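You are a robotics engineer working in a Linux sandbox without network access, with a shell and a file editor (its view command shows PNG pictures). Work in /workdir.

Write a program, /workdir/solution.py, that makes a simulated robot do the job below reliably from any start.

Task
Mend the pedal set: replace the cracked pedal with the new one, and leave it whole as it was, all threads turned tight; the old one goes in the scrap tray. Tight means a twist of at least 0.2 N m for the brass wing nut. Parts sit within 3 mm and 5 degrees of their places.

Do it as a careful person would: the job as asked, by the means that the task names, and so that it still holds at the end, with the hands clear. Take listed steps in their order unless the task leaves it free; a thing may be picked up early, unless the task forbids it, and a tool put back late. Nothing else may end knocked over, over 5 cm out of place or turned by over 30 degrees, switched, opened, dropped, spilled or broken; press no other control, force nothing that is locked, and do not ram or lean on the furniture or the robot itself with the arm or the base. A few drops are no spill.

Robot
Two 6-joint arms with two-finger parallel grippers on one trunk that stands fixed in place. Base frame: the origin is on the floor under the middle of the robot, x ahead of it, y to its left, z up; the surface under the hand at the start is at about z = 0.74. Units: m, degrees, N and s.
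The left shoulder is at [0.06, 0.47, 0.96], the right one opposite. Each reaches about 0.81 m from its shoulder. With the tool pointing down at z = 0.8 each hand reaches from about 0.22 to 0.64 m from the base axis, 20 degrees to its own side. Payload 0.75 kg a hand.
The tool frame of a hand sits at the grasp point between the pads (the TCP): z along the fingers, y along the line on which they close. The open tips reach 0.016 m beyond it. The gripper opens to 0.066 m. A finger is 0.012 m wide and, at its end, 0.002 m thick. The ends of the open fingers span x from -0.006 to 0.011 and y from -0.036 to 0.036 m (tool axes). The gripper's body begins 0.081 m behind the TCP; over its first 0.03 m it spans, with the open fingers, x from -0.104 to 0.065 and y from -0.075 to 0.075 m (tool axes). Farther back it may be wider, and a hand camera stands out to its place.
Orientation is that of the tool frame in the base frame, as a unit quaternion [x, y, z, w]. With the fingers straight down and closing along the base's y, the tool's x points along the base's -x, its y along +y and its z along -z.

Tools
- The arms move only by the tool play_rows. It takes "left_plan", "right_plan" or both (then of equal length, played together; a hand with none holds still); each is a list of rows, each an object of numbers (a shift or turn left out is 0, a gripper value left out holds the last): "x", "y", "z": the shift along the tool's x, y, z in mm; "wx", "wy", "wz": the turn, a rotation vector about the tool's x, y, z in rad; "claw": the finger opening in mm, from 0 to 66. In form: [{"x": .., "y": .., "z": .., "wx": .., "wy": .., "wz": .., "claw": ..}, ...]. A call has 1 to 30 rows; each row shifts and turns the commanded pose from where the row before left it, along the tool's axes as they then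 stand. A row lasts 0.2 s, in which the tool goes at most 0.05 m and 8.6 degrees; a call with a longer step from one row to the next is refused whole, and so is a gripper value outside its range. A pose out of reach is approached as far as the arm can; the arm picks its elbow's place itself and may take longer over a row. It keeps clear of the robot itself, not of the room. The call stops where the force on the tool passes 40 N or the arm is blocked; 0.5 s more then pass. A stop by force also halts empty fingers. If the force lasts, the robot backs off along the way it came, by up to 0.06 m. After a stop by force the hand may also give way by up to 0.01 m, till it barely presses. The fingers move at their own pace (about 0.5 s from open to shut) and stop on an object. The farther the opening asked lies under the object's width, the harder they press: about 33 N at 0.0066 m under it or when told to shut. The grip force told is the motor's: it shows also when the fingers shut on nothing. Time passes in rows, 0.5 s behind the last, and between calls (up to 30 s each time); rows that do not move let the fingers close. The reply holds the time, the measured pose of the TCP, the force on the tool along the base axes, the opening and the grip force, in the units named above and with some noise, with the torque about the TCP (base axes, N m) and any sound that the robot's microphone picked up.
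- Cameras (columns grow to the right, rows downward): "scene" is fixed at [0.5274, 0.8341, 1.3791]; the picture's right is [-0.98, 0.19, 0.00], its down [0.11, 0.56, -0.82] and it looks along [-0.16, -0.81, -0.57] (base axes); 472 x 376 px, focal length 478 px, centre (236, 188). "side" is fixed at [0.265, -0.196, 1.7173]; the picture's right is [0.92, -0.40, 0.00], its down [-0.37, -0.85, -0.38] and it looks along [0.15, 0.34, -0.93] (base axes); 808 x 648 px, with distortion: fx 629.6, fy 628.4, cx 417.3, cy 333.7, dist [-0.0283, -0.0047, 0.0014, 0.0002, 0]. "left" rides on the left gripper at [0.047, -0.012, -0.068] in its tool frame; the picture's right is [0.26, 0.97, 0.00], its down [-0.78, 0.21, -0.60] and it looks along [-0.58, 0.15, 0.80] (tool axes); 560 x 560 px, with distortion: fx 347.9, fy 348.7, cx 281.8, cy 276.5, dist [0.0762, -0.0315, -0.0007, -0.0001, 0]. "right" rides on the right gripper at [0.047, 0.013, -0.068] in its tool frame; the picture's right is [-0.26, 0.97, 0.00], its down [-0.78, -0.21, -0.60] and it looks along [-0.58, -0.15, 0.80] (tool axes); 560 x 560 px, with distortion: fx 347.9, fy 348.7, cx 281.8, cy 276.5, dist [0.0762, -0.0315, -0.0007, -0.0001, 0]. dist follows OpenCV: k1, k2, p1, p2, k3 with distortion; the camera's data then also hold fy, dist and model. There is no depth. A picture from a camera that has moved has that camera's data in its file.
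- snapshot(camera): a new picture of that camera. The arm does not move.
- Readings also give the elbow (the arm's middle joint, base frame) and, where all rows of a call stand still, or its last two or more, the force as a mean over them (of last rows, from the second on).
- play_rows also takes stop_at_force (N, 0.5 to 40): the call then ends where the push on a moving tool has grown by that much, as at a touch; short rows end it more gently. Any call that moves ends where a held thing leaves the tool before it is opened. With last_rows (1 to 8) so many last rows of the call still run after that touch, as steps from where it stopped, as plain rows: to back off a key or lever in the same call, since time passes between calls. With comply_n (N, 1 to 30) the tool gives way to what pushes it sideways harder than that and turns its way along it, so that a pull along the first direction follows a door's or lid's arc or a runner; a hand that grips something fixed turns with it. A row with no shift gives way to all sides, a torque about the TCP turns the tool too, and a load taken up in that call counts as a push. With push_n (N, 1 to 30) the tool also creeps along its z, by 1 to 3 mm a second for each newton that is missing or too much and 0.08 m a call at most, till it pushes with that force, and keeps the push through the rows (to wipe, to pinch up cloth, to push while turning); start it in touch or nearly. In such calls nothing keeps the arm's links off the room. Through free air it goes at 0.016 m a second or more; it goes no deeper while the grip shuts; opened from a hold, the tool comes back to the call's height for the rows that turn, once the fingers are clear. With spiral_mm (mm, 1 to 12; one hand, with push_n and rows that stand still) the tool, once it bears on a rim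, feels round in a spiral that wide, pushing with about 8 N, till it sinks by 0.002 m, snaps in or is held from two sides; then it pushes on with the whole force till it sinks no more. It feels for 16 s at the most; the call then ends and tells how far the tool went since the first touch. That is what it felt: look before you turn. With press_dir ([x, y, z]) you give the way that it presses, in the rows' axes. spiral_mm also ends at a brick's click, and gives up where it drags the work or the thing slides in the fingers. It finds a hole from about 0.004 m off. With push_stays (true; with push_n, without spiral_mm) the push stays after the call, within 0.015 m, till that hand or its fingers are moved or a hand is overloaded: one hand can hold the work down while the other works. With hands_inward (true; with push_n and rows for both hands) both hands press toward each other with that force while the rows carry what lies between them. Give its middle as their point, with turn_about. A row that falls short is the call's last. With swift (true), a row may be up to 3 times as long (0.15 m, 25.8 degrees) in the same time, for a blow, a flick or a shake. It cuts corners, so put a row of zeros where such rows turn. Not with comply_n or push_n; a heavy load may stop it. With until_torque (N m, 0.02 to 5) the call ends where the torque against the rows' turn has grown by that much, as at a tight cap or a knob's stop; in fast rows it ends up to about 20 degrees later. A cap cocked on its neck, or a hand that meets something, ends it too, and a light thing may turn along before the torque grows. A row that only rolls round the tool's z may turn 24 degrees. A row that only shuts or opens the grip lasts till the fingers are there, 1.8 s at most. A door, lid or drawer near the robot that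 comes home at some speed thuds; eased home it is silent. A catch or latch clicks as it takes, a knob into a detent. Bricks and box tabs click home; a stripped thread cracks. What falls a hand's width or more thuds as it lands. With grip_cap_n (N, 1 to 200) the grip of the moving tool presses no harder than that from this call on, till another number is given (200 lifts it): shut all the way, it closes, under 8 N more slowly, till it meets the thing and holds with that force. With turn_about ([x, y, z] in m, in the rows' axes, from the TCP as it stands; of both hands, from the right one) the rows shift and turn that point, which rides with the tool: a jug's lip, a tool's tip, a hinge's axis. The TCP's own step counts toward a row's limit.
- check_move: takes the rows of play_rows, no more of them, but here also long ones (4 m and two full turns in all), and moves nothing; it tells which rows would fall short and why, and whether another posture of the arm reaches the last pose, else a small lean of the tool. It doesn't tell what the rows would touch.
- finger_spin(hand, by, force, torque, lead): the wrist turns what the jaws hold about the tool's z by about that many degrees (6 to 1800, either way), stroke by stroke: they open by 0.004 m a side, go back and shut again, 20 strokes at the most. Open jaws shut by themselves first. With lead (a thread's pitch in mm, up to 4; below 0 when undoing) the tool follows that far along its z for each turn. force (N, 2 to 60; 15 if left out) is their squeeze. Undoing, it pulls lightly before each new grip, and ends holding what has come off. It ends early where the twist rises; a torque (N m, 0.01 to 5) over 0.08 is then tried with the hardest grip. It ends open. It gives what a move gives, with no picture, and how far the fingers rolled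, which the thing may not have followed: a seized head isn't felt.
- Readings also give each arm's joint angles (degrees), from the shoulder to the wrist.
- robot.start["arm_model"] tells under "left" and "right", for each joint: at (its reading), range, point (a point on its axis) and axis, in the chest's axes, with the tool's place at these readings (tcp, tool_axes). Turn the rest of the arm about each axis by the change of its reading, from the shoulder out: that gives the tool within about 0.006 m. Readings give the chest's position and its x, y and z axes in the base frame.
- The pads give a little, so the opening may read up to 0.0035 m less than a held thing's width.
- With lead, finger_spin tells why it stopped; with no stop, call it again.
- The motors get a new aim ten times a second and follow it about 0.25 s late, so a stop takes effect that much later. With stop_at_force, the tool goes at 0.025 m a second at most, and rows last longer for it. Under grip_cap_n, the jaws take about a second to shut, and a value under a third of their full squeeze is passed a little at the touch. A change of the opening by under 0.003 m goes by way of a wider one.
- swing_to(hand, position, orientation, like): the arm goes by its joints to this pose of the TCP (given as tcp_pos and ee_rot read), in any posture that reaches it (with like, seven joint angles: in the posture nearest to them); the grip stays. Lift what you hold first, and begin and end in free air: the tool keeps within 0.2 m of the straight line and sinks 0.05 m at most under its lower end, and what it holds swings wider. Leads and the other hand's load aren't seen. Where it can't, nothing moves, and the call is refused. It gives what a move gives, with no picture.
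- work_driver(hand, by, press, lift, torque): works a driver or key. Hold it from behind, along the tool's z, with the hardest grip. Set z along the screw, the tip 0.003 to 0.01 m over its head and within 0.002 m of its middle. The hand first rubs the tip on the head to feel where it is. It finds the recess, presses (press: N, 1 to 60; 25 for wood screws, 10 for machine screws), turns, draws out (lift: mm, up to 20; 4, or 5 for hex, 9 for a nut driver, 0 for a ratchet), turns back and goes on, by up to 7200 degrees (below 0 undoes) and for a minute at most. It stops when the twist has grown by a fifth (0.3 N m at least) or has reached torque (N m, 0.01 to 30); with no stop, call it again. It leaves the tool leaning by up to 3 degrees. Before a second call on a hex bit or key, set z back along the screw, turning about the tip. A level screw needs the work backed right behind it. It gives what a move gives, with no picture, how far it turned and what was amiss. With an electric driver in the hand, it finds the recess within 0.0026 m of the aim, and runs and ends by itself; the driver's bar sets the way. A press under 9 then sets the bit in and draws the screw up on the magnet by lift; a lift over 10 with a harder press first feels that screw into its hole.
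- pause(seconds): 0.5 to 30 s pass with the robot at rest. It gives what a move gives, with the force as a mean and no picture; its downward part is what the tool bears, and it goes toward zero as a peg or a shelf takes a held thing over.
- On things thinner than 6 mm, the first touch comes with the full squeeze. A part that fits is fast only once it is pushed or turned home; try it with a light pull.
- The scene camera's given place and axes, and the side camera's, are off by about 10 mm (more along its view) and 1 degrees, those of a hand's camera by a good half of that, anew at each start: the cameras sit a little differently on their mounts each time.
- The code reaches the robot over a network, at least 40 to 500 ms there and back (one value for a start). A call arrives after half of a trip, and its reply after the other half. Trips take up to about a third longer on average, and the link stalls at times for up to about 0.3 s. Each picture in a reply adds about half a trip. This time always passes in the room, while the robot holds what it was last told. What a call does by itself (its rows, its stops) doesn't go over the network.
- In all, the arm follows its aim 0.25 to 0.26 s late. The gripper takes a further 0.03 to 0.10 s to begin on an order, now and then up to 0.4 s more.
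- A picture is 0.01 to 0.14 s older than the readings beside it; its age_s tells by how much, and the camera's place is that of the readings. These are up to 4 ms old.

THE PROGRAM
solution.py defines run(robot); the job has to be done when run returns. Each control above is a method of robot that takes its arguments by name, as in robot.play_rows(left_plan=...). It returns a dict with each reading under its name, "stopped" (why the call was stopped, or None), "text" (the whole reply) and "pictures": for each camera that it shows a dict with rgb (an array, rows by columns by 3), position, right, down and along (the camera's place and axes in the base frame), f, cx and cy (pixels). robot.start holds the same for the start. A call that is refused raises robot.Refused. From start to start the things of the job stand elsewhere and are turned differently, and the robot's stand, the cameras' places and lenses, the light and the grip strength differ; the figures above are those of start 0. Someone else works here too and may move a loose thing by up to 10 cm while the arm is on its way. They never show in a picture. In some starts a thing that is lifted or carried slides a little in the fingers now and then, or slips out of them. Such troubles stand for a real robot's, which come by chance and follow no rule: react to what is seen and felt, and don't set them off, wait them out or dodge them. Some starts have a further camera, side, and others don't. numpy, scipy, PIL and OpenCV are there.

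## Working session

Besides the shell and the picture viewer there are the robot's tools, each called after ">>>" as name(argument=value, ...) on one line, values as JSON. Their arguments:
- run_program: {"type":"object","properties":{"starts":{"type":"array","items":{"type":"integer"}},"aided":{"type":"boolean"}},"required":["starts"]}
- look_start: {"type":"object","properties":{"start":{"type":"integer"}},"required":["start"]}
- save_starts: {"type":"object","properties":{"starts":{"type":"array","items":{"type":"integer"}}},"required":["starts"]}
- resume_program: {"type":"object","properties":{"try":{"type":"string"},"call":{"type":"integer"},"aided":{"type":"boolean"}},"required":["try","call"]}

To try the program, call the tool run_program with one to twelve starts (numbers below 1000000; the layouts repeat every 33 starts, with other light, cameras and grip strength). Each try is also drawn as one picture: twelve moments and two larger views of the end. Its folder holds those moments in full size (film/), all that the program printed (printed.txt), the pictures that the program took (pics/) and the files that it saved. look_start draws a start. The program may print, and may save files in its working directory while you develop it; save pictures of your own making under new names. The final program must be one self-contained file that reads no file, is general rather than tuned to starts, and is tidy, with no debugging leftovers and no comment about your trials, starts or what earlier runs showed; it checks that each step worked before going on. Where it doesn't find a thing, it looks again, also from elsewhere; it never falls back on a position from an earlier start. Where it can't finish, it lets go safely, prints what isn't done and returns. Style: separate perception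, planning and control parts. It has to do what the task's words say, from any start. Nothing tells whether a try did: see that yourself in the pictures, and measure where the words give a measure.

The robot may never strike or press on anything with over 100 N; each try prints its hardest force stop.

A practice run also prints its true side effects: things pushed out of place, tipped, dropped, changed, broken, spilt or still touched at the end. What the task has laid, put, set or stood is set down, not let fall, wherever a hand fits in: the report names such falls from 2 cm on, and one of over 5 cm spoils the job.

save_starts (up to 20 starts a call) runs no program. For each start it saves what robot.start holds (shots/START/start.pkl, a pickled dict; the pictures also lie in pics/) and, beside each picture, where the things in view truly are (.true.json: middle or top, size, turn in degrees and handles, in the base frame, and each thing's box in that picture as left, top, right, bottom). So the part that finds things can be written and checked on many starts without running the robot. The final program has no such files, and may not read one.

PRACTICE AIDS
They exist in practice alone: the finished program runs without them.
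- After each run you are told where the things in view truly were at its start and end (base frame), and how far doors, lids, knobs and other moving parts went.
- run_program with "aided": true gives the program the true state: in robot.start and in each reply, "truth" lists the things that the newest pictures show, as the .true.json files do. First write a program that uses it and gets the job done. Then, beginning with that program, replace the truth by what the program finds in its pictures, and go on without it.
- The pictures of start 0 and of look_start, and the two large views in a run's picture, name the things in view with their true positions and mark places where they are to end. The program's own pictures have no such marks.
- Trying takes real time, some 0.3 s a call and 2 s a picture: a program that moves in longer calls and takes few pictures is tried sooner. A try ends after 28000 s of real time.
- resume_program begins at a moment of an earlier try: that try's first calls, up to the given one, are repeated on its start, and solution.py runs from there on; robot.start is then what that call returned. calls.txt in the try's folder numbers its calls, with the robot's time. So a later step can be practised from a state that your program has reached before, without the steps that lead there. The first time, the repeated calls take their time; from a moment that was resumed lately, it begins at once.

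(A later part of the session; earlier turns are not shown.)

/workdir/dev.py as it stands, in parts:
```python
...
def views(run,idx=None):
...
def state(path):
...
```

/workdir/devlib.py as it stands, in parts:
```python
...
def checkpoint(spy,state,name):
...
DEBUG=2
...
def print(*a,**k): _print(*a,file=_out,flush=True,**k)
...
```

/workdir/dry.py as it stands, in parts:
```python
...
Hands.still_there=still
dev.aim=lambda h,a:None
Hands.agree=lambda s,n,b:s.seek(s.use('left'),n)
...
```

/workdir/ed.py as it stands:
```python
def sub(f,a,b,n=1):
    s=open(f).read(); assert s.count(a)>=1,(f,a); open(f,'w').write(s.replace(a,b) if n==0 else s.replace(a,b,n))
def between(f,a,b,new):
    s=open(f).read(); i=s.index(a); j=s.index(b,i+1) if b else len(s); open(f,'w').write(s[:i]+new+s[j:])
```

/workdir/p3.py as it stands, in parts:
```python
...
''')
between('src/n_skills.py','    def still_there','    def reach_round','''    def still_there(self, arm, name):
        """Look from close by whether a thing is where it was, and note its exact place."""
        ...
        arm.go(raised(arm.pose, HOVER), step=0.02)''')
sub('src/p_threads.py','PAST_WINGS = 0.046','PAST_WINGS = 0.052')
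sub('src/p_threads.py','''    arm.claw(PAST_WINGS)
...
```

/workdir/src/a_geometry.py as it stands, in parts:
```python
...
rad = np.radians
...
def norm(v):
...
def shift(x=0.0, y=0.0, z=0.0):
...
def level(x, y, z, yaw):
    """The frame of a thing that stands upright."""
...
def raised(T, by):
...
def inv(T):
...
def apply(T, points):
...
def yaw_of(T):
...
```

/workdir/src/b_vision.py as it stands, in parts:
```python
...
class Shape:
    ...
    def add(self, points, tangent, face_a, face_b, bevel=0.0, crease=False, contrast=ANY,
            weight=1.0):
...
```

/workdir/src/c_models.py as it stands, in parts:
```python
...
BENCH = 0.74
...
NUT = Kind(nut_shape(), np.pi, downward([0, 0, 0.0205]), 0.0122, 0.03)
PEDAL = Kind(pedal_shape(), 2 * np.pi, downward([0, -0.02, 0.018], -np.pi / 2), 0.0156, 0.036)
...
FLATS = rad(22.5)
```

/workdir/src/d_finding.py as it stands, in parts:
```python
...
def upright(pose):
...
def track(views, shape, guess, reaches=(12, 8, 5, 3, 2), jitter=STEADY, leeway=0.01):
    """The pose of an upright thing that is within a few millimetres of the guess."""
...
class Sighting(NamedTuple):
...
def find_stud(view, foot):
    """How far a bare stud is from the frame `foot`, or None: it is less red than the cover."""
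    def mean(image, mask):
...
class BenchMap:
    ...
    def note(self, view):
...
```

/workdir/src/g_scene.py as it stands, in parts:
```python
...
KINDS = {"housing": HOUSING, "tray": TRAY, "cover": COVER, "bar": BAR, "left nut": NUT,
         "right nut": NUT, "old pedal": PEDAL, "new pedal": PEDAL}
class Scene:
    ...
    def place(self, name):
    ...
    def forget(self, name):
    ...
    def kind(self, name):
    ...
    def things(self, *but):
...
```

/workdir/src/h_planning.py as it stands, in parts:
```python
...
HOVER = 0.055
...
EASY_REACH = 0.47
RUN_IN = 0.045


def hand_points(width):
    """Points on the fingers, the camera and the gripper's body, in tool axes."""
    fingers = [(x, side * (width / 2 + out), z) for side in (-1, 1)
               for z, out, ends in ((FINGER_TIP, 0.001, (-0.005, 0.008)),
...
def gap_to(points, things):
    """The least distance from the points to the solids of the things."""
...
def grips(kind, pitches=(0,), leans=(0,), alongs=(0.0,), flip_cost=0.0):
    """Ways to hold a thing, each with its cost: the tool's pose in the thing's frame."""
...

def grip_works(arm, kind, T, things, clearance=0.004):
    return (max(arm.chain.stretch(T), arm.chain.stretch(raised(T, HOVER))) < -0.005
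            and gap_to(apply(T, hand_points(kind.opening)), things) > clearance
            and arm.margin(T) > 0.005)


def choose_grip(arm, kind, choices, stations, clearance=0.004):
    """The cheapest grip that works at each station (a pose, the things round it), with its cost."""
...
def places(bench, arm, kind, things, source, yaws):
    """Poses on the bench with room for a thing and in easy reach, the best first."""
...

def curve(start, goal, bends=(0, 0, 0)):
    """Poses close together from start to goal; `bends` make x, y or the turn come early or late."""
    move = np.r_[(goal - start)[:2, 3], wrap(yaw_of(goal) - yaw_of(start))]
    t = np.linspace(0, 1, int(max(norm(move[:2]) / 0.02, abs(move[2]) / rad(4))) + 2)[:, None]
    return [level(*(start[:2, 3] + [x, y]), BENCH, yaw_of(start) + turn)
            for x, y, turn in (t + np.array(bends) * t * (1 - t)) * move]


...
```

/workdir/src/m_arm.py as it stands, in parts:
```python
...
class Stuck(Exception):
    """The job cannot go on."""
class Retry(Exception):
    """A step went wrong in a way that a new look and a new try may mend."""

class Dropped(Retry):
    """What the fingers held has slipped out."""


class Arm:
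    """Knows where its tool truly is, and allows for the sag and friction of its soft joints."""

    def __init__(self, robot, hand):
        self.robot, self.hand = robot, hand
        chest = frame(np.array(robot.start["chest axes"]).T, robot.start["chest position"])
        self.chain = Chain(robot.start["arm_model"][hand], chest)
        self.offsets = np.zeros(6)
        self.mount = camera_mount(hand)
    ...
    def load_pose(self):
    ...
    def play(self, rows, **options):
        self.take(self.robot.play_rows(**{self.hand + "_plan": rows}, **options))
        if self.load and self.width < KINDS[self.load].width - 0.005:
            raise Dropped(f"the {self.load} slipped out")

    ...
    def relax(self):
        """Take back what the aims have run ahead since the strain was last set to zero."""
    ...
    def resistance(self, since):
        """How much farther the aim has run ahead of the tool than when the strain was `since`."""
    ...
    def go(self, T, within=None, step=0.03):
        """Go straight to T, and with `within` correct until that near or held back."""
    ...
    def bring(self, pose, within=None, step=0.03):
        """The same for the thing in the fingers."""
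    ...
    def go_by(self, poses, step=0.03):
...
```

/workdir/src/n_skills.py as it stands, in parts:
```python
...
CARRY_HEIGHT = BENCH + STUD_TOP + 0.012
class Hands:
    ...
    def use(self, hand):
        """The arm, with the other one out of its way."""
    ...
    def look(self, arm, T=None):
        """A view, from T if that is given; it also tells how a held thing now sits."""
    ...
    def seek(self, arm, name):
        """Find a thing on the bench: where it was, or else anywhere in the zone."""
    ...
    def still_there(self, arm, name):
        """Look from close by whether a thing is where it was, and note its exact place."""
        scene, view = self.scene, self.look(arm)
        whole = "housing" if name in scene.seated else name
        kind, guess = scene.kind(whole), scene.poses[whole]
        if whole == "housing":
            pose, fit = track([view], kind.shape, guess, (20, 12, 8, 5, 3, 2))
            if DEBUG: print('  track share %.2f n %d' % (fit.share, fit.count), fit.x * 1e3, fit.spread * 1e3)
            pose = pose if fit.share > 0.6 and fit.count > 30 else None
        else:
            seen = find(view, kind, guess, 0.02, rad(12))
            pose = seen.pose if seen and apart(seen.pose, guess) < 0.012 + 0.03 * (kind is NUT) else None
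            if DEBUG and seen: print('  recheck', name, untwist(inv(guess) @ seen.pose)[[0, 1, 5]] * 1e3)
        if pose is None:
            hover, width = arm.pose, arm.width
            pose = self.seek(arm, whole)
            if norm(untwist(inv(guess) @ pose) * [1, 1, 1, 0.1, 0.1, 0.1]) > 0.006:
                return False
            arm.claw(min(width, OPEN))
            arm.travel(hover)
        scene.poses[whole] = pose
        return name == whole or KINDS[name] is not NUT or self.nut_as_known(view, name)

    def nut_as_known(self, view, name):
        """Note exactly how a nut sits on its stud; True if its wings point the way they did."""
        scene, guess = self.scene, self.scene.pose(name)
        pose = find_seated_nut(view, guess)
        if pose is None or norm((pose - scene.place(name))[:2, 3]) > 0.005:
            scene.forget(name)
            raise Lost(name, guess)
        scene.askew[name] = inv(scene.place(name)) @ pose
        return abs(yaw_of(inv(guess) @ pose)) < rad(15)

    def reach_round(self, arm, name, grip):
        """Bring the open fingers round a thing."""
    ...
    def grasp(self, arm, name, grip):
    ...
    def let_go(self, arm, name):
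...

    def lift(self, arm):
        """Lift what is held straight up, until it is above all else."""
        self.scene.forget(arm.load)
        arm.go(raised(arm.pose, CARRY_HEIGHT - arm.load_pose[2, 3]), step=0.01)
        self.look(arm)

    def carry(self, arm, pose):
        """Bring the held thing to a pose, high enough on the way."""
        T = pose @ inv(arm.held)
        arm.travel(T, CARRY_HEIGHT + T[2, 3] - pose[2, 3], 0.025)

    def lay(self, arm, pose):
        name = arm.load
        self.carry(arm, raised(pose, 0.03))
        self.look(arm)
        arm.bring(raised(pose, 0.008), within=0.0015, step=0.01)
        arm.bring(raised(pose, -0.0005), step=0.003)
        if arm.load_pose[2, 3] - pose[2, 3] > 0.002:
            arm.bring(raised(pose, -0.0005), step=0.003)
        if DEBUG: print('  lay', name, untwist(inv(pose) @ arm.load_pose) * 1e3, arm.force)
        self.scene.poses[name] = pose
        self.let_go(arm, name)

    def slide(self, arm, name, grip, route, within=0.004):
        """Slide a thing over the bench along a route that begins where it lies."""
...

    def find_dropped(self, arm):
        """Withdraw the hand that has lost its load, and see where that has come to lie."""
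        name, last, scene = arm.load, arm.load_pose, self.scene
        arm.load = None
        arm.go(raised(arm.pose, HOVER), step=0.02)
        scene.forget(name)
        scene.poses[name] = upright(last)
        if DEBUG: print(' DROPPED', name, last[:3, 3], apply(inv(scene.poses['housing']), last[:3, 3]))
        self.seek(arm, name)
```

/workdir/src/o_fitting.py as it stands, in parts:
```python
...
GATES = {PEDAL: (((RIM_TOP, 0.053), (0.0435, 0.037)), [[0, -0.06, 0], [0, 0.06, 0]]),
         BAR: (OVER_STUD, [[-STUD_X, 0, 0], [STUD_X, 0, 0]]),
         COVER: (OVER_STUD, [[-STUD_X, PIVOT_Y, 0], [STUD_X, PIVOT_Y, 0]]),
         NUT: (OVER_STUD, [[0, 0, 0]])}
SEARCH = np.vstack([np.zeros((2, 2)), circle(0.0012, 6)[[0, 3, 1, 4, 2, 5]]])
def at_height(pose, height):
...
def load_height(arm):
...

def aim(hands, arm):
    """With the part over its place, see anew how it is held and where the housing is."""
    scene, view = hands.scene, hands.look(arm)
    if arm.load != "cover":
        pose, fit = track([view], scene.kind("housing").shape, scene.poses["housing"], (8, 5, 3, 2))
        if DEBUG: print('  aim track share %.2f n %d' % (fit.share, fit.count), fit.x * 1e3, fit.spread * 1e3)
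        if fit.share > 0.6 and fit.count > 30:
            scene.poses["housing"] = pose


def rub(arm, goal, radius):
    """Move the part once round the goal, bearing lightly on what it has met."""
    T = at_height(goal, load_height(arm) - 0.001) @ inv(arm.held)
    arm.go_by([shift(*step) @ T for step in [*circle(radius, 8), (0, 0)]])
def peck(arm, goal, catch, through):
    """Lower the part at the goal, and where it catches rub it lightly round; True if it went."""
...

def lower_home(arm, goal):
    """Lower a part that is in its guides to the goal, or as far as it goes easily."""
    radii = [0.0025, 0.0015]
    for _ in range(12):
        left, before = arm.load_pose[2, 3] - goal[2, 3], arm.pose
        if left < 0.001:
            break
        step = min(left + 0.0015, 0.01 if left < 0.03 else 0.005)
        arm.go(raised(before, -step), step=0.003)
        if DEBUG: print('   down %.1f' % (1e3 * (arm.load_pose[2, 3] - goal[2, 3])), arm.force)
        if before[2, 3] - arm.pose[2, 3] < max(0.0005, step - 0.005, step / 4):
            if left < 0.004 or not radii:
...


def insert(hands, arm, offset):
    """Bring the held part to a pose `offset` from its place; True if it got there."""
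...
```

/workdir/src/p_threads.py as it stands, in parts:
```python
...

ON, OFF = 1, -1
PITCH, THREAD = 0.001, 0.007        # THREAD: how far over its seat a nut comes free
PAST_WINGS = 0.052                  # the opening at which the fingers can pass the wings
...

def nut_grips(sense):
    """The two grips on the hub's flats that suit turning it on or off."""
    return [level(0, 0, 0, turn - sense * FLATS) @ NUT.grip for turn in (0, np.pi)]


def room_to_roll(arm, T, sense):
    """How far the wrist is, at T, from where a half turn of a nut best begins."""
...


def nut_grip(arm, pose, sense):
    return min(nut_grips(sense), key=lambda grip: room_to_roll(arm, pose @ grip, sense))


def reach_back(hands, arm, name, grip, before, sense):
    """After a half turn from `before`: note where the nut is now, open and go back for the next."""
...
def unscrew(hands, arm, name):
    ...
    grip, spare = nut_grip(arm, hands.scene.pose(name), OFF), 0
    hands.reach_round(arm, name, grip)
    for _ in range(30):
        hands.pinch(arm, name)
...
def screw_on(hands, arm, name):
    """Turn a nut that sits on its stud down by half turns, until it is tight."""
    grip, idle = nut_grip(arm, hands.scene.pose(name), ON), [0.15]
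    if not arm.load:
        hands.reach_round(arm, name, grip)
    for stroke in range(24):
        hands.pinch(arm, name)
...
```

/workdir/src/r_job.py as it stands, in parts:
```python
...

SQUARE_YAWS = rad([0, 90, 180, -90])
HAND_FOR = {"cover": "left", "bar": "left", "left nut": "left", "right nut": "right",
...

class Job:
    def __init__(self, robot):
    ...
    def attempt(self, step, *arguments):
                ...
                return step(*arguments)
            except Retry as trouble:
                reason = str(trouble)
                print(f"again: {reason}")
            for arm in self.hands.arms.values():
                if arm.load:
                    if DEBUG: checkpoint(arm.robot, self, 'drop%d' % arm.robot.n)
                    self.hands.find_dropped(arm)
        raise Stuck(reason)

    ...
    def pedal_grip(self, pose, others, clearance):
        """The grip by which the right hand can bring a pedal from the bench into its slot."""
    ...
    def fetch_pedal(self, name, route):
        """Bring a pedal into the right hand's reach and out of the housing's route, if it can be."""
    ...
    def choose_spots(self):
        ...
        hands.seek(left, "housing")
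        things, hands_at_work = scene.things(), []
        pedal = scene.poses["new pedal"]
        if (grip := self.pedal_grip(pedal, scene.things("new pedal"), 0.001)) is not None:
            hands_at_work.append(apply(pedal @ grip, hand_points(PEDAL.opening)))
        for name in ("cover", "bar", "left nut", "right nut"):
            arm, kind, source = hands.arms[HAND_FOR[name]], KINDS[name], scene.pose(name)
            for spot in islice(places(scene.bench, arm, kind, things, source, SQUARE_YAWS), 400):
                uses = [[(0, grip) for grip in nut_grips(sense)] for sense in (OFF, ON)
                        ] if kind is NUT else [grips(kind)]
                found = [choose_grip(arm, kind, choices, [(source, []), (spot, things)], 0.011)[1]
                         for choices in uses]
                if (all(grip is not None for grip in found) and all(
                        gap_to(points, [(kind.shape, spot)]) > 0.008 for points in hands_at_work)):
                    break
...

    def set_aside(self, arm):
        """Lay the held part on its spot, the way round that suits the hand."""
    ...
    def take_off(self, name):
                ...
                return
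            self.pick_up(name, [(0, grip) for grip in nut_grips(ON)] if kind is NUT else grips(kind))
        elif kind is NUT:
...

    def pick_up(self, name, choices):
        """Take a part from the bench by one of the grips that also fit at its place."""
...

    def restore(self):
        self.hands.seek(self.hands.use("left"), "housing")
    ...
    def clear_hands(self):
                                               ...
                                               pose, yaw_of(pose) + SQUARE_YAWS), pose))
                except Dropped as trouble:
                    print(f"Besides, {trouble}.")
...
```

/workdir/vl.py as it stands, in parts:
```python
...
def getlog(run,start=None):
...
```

```bash
cd /workdir && cat > p4.py <<'EOF'
from ed import *
between('src/m_arm.py','class Dropped','class Arm','''class Lost(Retry):
    """A part has slipped out of the fingers or off its place, somewhere near `last`."""

    def __init__(self, name, last):
        super().__init__(f"the {name} has slipped away")
        self.name, self.last = name, last


''')
sub('src/m_arm.py','''            raise Dropped(f"the {self.load} slipped out")''','''            name, self.load = self.load, None
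            raise Lost(name, self.load_pose)''')
between('src/n_skills.py','    def find_dropped',None,'''    def find_again(self, arm, name, last):
        """Withdraw the hand that has lost a part, and see where that has come to lie."""
        scene = self.scene
        arm.relax()
        arm.go(raised(arm.pose, HOVER), step=0.02)
        scene.forget(name)
        if DEBUG: print(' LOST', name, last[:3, 3], apply(inv(scene.poses['housing']), last[:3, 3]))
        scene.poses[name] = upright(last)
        self.seek(arm, name)


''')
between('src/o_fitting.py','def aim','def rub','''def aim(hands, arm):
    """With the part over its place, see anew how it is held and where the housing is."""
    scene, view = hands.scene, hands.look(arm)
    if arm.load != "cover":
        pose, fit = track([view], scene.kind("housing").shape, scene.poses["housing"], (8, 5, 3, 2))
        if DEBUG: print('  aim track share %.2f n %d' % (fit.share, fit.count), fit.x * 1e3, fit.spread * 1e3)
        if fit.share > 0.6 and fit.count > 30:
            scene.poses["housing"] = pose
    if KINDS[arm.load] is NUT and (off := find_stud(view, scene.place(arm.load))) is not None:
        scene.poses["housing"] = shift(*off) @ scene.poses["housing"]


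''')
between('src/o_fitting.py','def lower_home','    """Lower a part that','''def swing_in(hands, arm, goal, catch, ends):
    """Make sure that a long part has not caught at one end; swing that end until it drops in."""
    span = norm(np.subtract(*ends))
    for swing in (0.0025, 0.0035, 0.0045, None):
        arm.bring(at_height(goal, catch - 0.0075), step=0.002)
        hands.look(arm)
        heights = apply(arm.load_pose, ends)[:, 2] - BENCH
        if DEBUG: print('   ends', (heights - catch) * 1e3, arm.force)
        if np.ptp(heights) < 0.006 or not swing:
            break
        pivot = shift(*ends[heights.argmin()])
        arm.go_by([at_height(goal, catch - 0.005) @ pivot @ level(0, 0, 0, side * swing / span)
                   @ inv(pivot) @ inv(arm.held) for side in (0, 1, -1, 0)], step=0.0006)
    return np.ptp(heights) < 0.006


def lower_home(arm, goal):
''')
between('src/o_fitting.py','def insert',None,'''def draw_out(hands, arm, height):
    """Lift a part out of its guides, and keep it level, so that it does not jam."""
    for _ in range(5):
        pose = arm.load_pose
        if load_height(arm) > height - 0.006:
            return
        arm.bring(at_height(upright(pose), min(load_height(arm) + 0.02, height)), step=0.003)
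        hands.look(arm)
    name = arm.load
    arm.relax()
    hands.let_go(arm, name)
    raise Stuck(f"the {name} has jammed")


def insert(hands, arm, offset):
    """Bring the held part to a pose `offset` from its place; True if it got there."""
    scene, name = hands.scene, arm.load
    gates, points = GATES[KINDS[name]]
    over = gates[0][0] + (0.034 if KINDS[name] is NUT else 0.016)

    def passes(gate):
        return (any(peck(arm, shift(*aside) @ seat, *gate) for aside in SEARCH)
                and (gate != gates[0] or len(points) == 1 or swing_in(hands, arm, seat, gate[0], points)))

    hands.carry(arm, at_height(scene.place(name) @ offset, over))
    for _ in range(3):
        aim(hands, arm)
        seat = scene.place(name) @ offset
        if all(map(passes, gates)):
            lower_home(arm, seat)
            hands.look(arm)
            off = apply(arm.load_pose, points) - apply(seat, points)
            if DEBUG: print('   home', off.ravel() * 1e3)
            if off[:, 2].mean() < 0.004 and off[:, 2].max() < 0.006 and abs(off[:, :2]).max() < 0.0065:
                scene.seated.add(name)
                scene.askew[name] = offset
                return True
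        draw_out(hands, arm, over)
    return False


''')
EOF
python3 p4.py; grep -h "   home" runs/02[789]_*/trace.txt | cut -c1-70 | paste - - | head -60
```

```text
   home [ 1.24 -0.95  0.93  1.23 -0.44 -0.6 ]	   home [ 1.05  0.86 39.2   1.75  0.88 37.31]
   home [-0.9   0.31 -1.95 -0.72  0.31 -2.73]	   home [-1.11  1.49 -0.5  -0.15  1.5  -1.48]
   home [ 0.68  0.11 -0.93]	   home [-0.16 -0.94  0.06]
   home [0.34 0.46 1.15 0.36 0.64 1.75]	   home [ 0.57 -1.59 39.96  1.75 -1.7  36.66]
   home [-1.08  5.1  -3.05  0.37  5.    2.32]	   home [-0.89  4.82 -1.3   0.66  4.65 -3.83]
   home [-0.78  4.5  -3.04  0.47  4.37 -0.8 ]	   home [ 1.16  0.32 32.89  4.4   0.09 39.91]
   home [-0.64  5.3  -1.92 -0.76  5.32 -3.7 ]	   home [ 0.53  2.11 -1.33  0.33  2.14 -0.32]
   home [ 1.16  0.38 -0.24  0.83  0.43 -1.37]	   home [-0.41  1.5  -0.33]
   home [-0.04 -0.3   0.06]	   home [-2.45  0.76  0.81 -2.46  0.93  0.44]
   home [ 0.29 -0.16  0.47 -0.35 -0.19  1.3 ]	   home [ 0.27 -0.82  0.41 -0.2  -0.84  1.75]
   home [-1.11 -0.48 -0.4 ]	   home [ 0.95 -2.55 -0.19]
   home [-1.38  0.6   0.56 -1.38  0.76  0.45]	   home [-0.06  0.75 -0.38  0.67  0.73 -0.21]
   home [ 0.29  0.05 -0.49  0.9   0.03 -0.58]	   home [ 0.3  -0.12 -0.11]
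   home [-0.07 -1.47  0.58]	   home [ 1.7   2.23  1.33  1.21  1.61 12.09]
   home [-0.35 -0.52  0.76 -0.35 -0.32  0.8 ]	   home [ 0.4  -1.02 36.57  1.49 -1.03 37.53]
   home [ 1.02 -1.59 37.08  1.3  -1.59 37.51]	   home [ 0.91 -1.82 36.68  2.07 -1.82 38.  ]
   home [-0.23 -0.17  1.04  0.01 -0.17  2.86]	   home [ 0.69 -0.29  0.18  1.15 -0.29  0.88]
   home [-0.97 -0.36 -0.03]	   home [ 0.47 -0.97 -0.31]
   home [-2.68  1.73  0.34 -2.67  2.06 -0.54]	   home [-0.35 -0.25 -0.08 -0.14 -0.26  0.97]
   home [1.83 0.03 0.67 1.06 0.06 1.14]	   home [-1.89 -2.67  0.28]
   home [ 0.36 -2.31 -0.39]	   home [-4.44  0.01 -0.36 -4.44  0.05 -0.23]
   home [-0.7   0.16  0.61 -0.63  0.16  1.78]	   home [-0.09 -1.12  1.13 -1.36 -1.1   1.69]
   home [-2.46 -1.76  0.05]	   home [-2.69  2.5   1.31]
   home [-2.28 -1.11  0.7  -2.28 -0.96  0.63]	   home [-0.06 -0.03 -0.03  0.4  -0.04 -0.09]
   home [-0.16  1.36  0.58 -0.54  1.37  0.73]	   home [-0.79 -0.46  0.16]
   home [-3.12  1.41 -0.16]	   home [1.19 1.26 1.09 1.18 0.21 0.76]
   home [0.85 0.32 1.58 0.81 0.33 1.16]	   home [-1.    0.47  1.49 -1.93  0.47  1.91]
   home [-0.9  -0.71  0.82]	   home [ 0.88 -0.76  1.15]
   home [ 1.21  2.    3.07  0.45  2.54 16.68]	   home [-0.03  0.39  1.08 -0.03  0.13  0.37]
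   home [-0.05  1.43 -0.09  0.3   1.42 -0.19]	   home [-1.    1.3  -0.01 -0.53  1.29  0.48]
   home [ 0.18 -0.49 -0.45]	   home [ 0.12 -0.68 -0.93]
   home [0.99 0.64 0.89 0.98 0.38 1.66]	   home [ 1.38 -4.1   5.29  2.64 -1.45 36.45]
   home [ 0.65 -1.99  2.1   1.49  1.09 35.67]	   home [-10.17  20.13   5.56  -7.78  22.97  37.91]
   home [-0.46  0.33  0.65 -0.44  0.96  0.34]	   home [ 0.82 -1.7   0.46  0.06 -1.69  0.34]
   home [-0.54 -0.55  0.05 -0.69 -0.55  0.34]	   home [-0.12  0.59  0.55]
   home [ 0.6  -0.07 -0.78]	   home [0.14 0.4  0.44 0.15 0.59 0.16]
   home [-0.18  0.26 -0.56 -0.08  0.26  0.14]	   home [-0.24 -0.36 -0.6  -0.53 -0.36 -0.59]
   home [-1.38 -1.2  -0.09]	   home [ 0.12 -1.88 -0.1 ]
   home [-1.35 -0.89  1.09 -1.39  0.52 -0.31]	   home [ 0.27  1.78  0.45 -0.8   1.78  0.17]
   home [-0.23 -0.36  0.54  0.02 -0.35  1.49]	   home [-0.42 -1.42  1.14]
   home [ 0.34 -2.35 -0.68]	
```

```bash
cd /workdir && cat > p5.py <<'EOF'
from ed import *
between('src/m_arm.py','class Lost','class Arm','''class Lost(Retry):
    """A part has slipped out of the arm's fingers or off its place, somewhere near `last`."""

    def __init__(self, arm, name, last):
        super().__init__(f"the {name} has slipped away")
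        self.arm, self.name, self.last = arm, name, last


''')
sub('src/m_arm.py','raise Lost(name, self.load_pose)','raise Lost(self, name, self.load_pose)')
sub('src/n_skills.py','''self.nut_as_known(view, name)''','''self.nut_as_known(arm, view, name)''')
sub('src/n_skills.py','''    def nut_as_known(self, view, name):''','''    def nut_as_known(self, arm, view, name):''')
sub('src/n_skills.py','''            scene.forget(name)
            raise Lost(name, guess)''','''            raise Lost(arm, name, guess)''')
sub('src/n_skills.py','''        scene.forget(name)
        if DEBUG: print(' LOST', name, last[:3, 3], apply(inv(scene.poses['housing']), last[:3, 3]))
''','''        if DEBUG: print(' LOST', name, last[:3, 3], apply(inv(scene.poses['housing']), last[:3, 3]))
        scene.forget(name)
''')
between('src/o_fitting.py','def draw_out','def insert','')
sub('src/o_fitting.py','draw_out(hands, arm, over)','hands.ease_up(arm, BENCH + over)')
between('src/n_skills.py','    def lift','    def carry','''    def lift(self, arm):
        """Lift what is held straight up, until it is above all else."""
        self.scene.forget(arm.load)
        arm.go(raised(arm.pose, CARRY_HEIGHT - arm.load_pose[2, 3]), step=0.01)
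        self.look(arm)
        self.ease_up(arm, CARRY_HEIGHT)

    def ease_up(self, arm, z):
        """Raise the held part by small steps and keep it level, so that it does not bind."""
        for _ in range(12):
            pose = arm.load_pose
            if pose[2, 3] > z - 0.007:
                return
            arm.bring(raised(upright(pose), min(pose[2, 3] + 0.01, z) - BENCH), step=0.003)
            if DEBUG: print('   ease', (arm.load_pose - pose)[:3, 3] * 1e3, arm.force)
            if arm.resistance(0) > 0.012:
                arm.relax()
            self.look(arm)
        name = arm.load
        arm.relax()
        self.let_go(arm, name)
        raise Stuck(f"the {name} has jammed")

''')
sub('src/p_threads.py','''    if not arm.load:
        hands.reach_round(arm, name, grip)
''','''    hands.reach_round(arm, name, grip)
''')
between('src/p_threads.py','def nut_grips','def room_to_roll','')
sub('src/h_planning.py','def grip_works','''def nut_grips(sense):
    """The two grips on the hub's flats that suit turning it on or off."""
    return [(0, level(0, 0, 0, turn - sense * FLATS) @ NUT.grip) for turn in (0, np.pi)]


def grip_works''')
sub('src/p_threads.py','''ON, OFF = 1, -1
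''','')
sub('src/h_planning.py','''RUN_IN = 0.045
''','''RUN_IN = 0.045
ON, OFF = 1, -1
SQUARE_YAWS = rad([0, 90, 180, -90])
HAND_FOR = {"cover": "left", "bar": "left", "left nut": "left", "right nut": "right",
            "old pedal": "right", "new pedal": "right"}
''')
between('src/r_job.py','SQUARE_YAWS =','class Job','\n')
sub('src/p_threads.py','''    return min(nut_grips(sense), key=lambda grip: room_to_roll(arm, pose @ grip, sense))''','''    return min((grip for _, grip in nut_grips(sense)),
               key=lambda grip: room_to_roll(arm, pose @ grip, sense))''')
sub('src/h_planning.py','def curve','''def plan_spots(scene, arms, names, things, fingers, clearance):
    """For each of the parts a spot to wait on and the grip to bring it there, or None.

    `fingers` holds the points where a hand will be at work; the spots keep clear of them.
    """
    if not names:
        return {}
    name, tried = names[0], []
    arm, kind, source = arms[HAND_FOR[name]], KINDS[name], scene.pose(name)
    uses = [nut_grips(OFF), nut_grips(ON)] if kind is NUT else [list(grips(kind))]
    for spot in islice(places(scene.bench, arm, kind, things, source, SQUARE_YAWS), 400):
        if (any(norm((spot - other)[:2, 3]) < 0.02 for other in tried)
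                or any(gap_to(points, [(kind.shape, spot)]) < 0.008 for points in fingers)):
            continue
        found = [choose_grip(arm, kind, choices, [(source, []), (spot, things)], clearance)[1]
                 for choices in uses]
        if all(grip is not None for grip in found):
            more = [apply(spot @ grip, hand_points(kind.opening)) for grip in found]
            rest = plan_spots(scene, arms, names[1:], things + [(kind.shape, spot)], fingers + more,
                              clearance)
            if rest is not None:
                return {name: (spot, found[0]), **rest}
            tried.append(spot)
            if len(tried) == 2 * len(names):
                break
    return None


def curve''')
between('src/r_job.py','        things, hands_at_work = scene','    def set_aside','''        pedal = scene.poses["new pedal"]
        grip = self.pedal_grip(pedal, scene.things("new pedal"), 0.001)
        fingers = [] if grip is None else [apply(pedal @ grip, hand_points(PEDAL.opening))]
        for clearance in (0.011, 0.005):
            self.spots = plan_spots(scene, hands.arms, ("cover", "bar", "left nut", "right nut"),
                                    scene.things(), fingers, clearance)
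            if self.spots:
                if DEBUG: print(' spots', clearance, [(n, s[0][:2, 3], round(np.degrees(yaw_of(s[0])))) for n, s in self.spots.items()])
                return
        raise Stuck("there is no room for the parts")

''')
sub('src/r_job.py','''self.pick_up(name, [(0, grip) for grip in nut_grips(ON)] if kind is NUT else grips(kind))''','''self.pick_up(name)''')
between('src/r_job.py','    def pick_up','    def restore','''    def pick_up(self, name):
        """Take a part from the bench by a grip that also fits at its place."""
        hands, scene, kind = self.hands, self.scene, KINDS[name]
        arm, pose = hands.arms[HAND_FOR[name]], scene.poses[name]
        stations = [(pose, scene.things(name))] + [(scene.place(name), [])] * (kind is not NUT)
        choices = nut_grips(ON) if kind is NUT else grips(kind, flip_cost=3 * (kind is PEDAL))
        _, grip = choose_grip(arm, kind, choices, stations, 0.001)
        if grip is None:
            raise Stuck(f"the {name} cannot be taken from where it lies")
        hands.grasp(arm, name, grip)
        hands.lift(arm)
        return pose

    def put_in(self, name):
        hands, scene, kind = self.hands, self.scene, KINDS[name]
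        if name in scene.seated:
            return
        arm = hands.use(HAND_FOR[name])
        hands.seek(arm, "housing")
        hands.seek(arm, name)
        if kind is PEDAL and not self.fetch_pedal(name, [scene.poses["housing"]]):
            raise Stuck(f"the {name} is out of reach")
        pose = self.pick_up(name)
        if not insert(hands, arm, thread_start(arm, scene.place(name)) if kind is NUT else np.eye(4)):
            hands.lay(arm, pose)
            raise Retry(f"the {name} does not go in")
        hands.let_go(arm, name)

    def fasten(self, name):
        self.put_in(name)
        screw_on(self.hands, self.hands.use(HAND_FOR[name]), name)

''')
sub('src/p_threads.py','def reach_back','''def thread_start(arm, place):
    """How best to set the held nut on its stud: its frame in that of its place."""
    return min((level(0, 0, THREAD, yaw) for yaw in rad(np.arange(0, 360, 15))),
               key=lambda T: room_to_roll(arm, place @ T @ inv(arm.held), ON))


def reach_back''')
between('src/r_job.py','            except Retry as trouble:','        raise Stuck(reason)','''            except Retry as trouble:
                reason = str(trouble)
                print(f"again: {reason}")
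                if isinstance(trouble, Lost):
                    if DEBUG: self.lost = (trouble.arm, trouble.name, trouble.last); checkpoint(trouble.arm.robot, self, 'drop%d' % trouble.arm.robot.n)
                    self.hands.find_again(trouble.arm, trouble.name, trouble.last)
''')
sub('src/r_job.py','except Dropped as trouble','except Lost as trouble')
EOF
python3 p5.py; sed -i 's/^dev.aim=lambda h,a:None/dev.aim=lambda h,a:None/' dry.py; python3 - <<'EOF'
from dev import *
import dev,time
J=state('runs/029_start8/state_2.pkl'); B=J.scene.bench
L=getlog('29:8'); VV=views('29:8',range(len(L)-6,len(L)))
for V in VV: V.front=B.front; B.note(V)
t=time.time()
for c in (.011,.005):
    r=plan_spots(J.scene,J.hands.arms,("cover", "bar", "left nut", "right nut"),J.scene.things(),[],c)
    print(time.time()-t,r and [(n, s[0][:2, 3], round(np.degrees(yaw_of(s[0])))) for n, s in r.items()])
EOF
(OUT=v/a.png python3 dry.py 0 8 31 | tail -3)
```

```text
3.3109097480773926 [('cover', array([0.511, 0.292]), 0), ('bar', array([0.343, 0.332]), -90), ('left nut', array([0.503, 0.436]), -90), ('right nut', array([ 0.367, -0.116]), -90)]
3.4610674381256104 [('cover', array([0.447, 0.292]), 0), ('bar', array([0.503, 0.1  ]), -90), ('left nut', array([0.375, 0.404]), -90), ('right nut', array([ 0.351, -0.1  ]), -90)]
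0 12s ['slide left new pedal']
8 10s ['slide right new pedal']
31 7s []
```

```bash
cd /workdir && python3 build.py devlib.py e.py && python3 -m pyflakes solution.py 2>/dev/null | head
```

```text
(no output)
```

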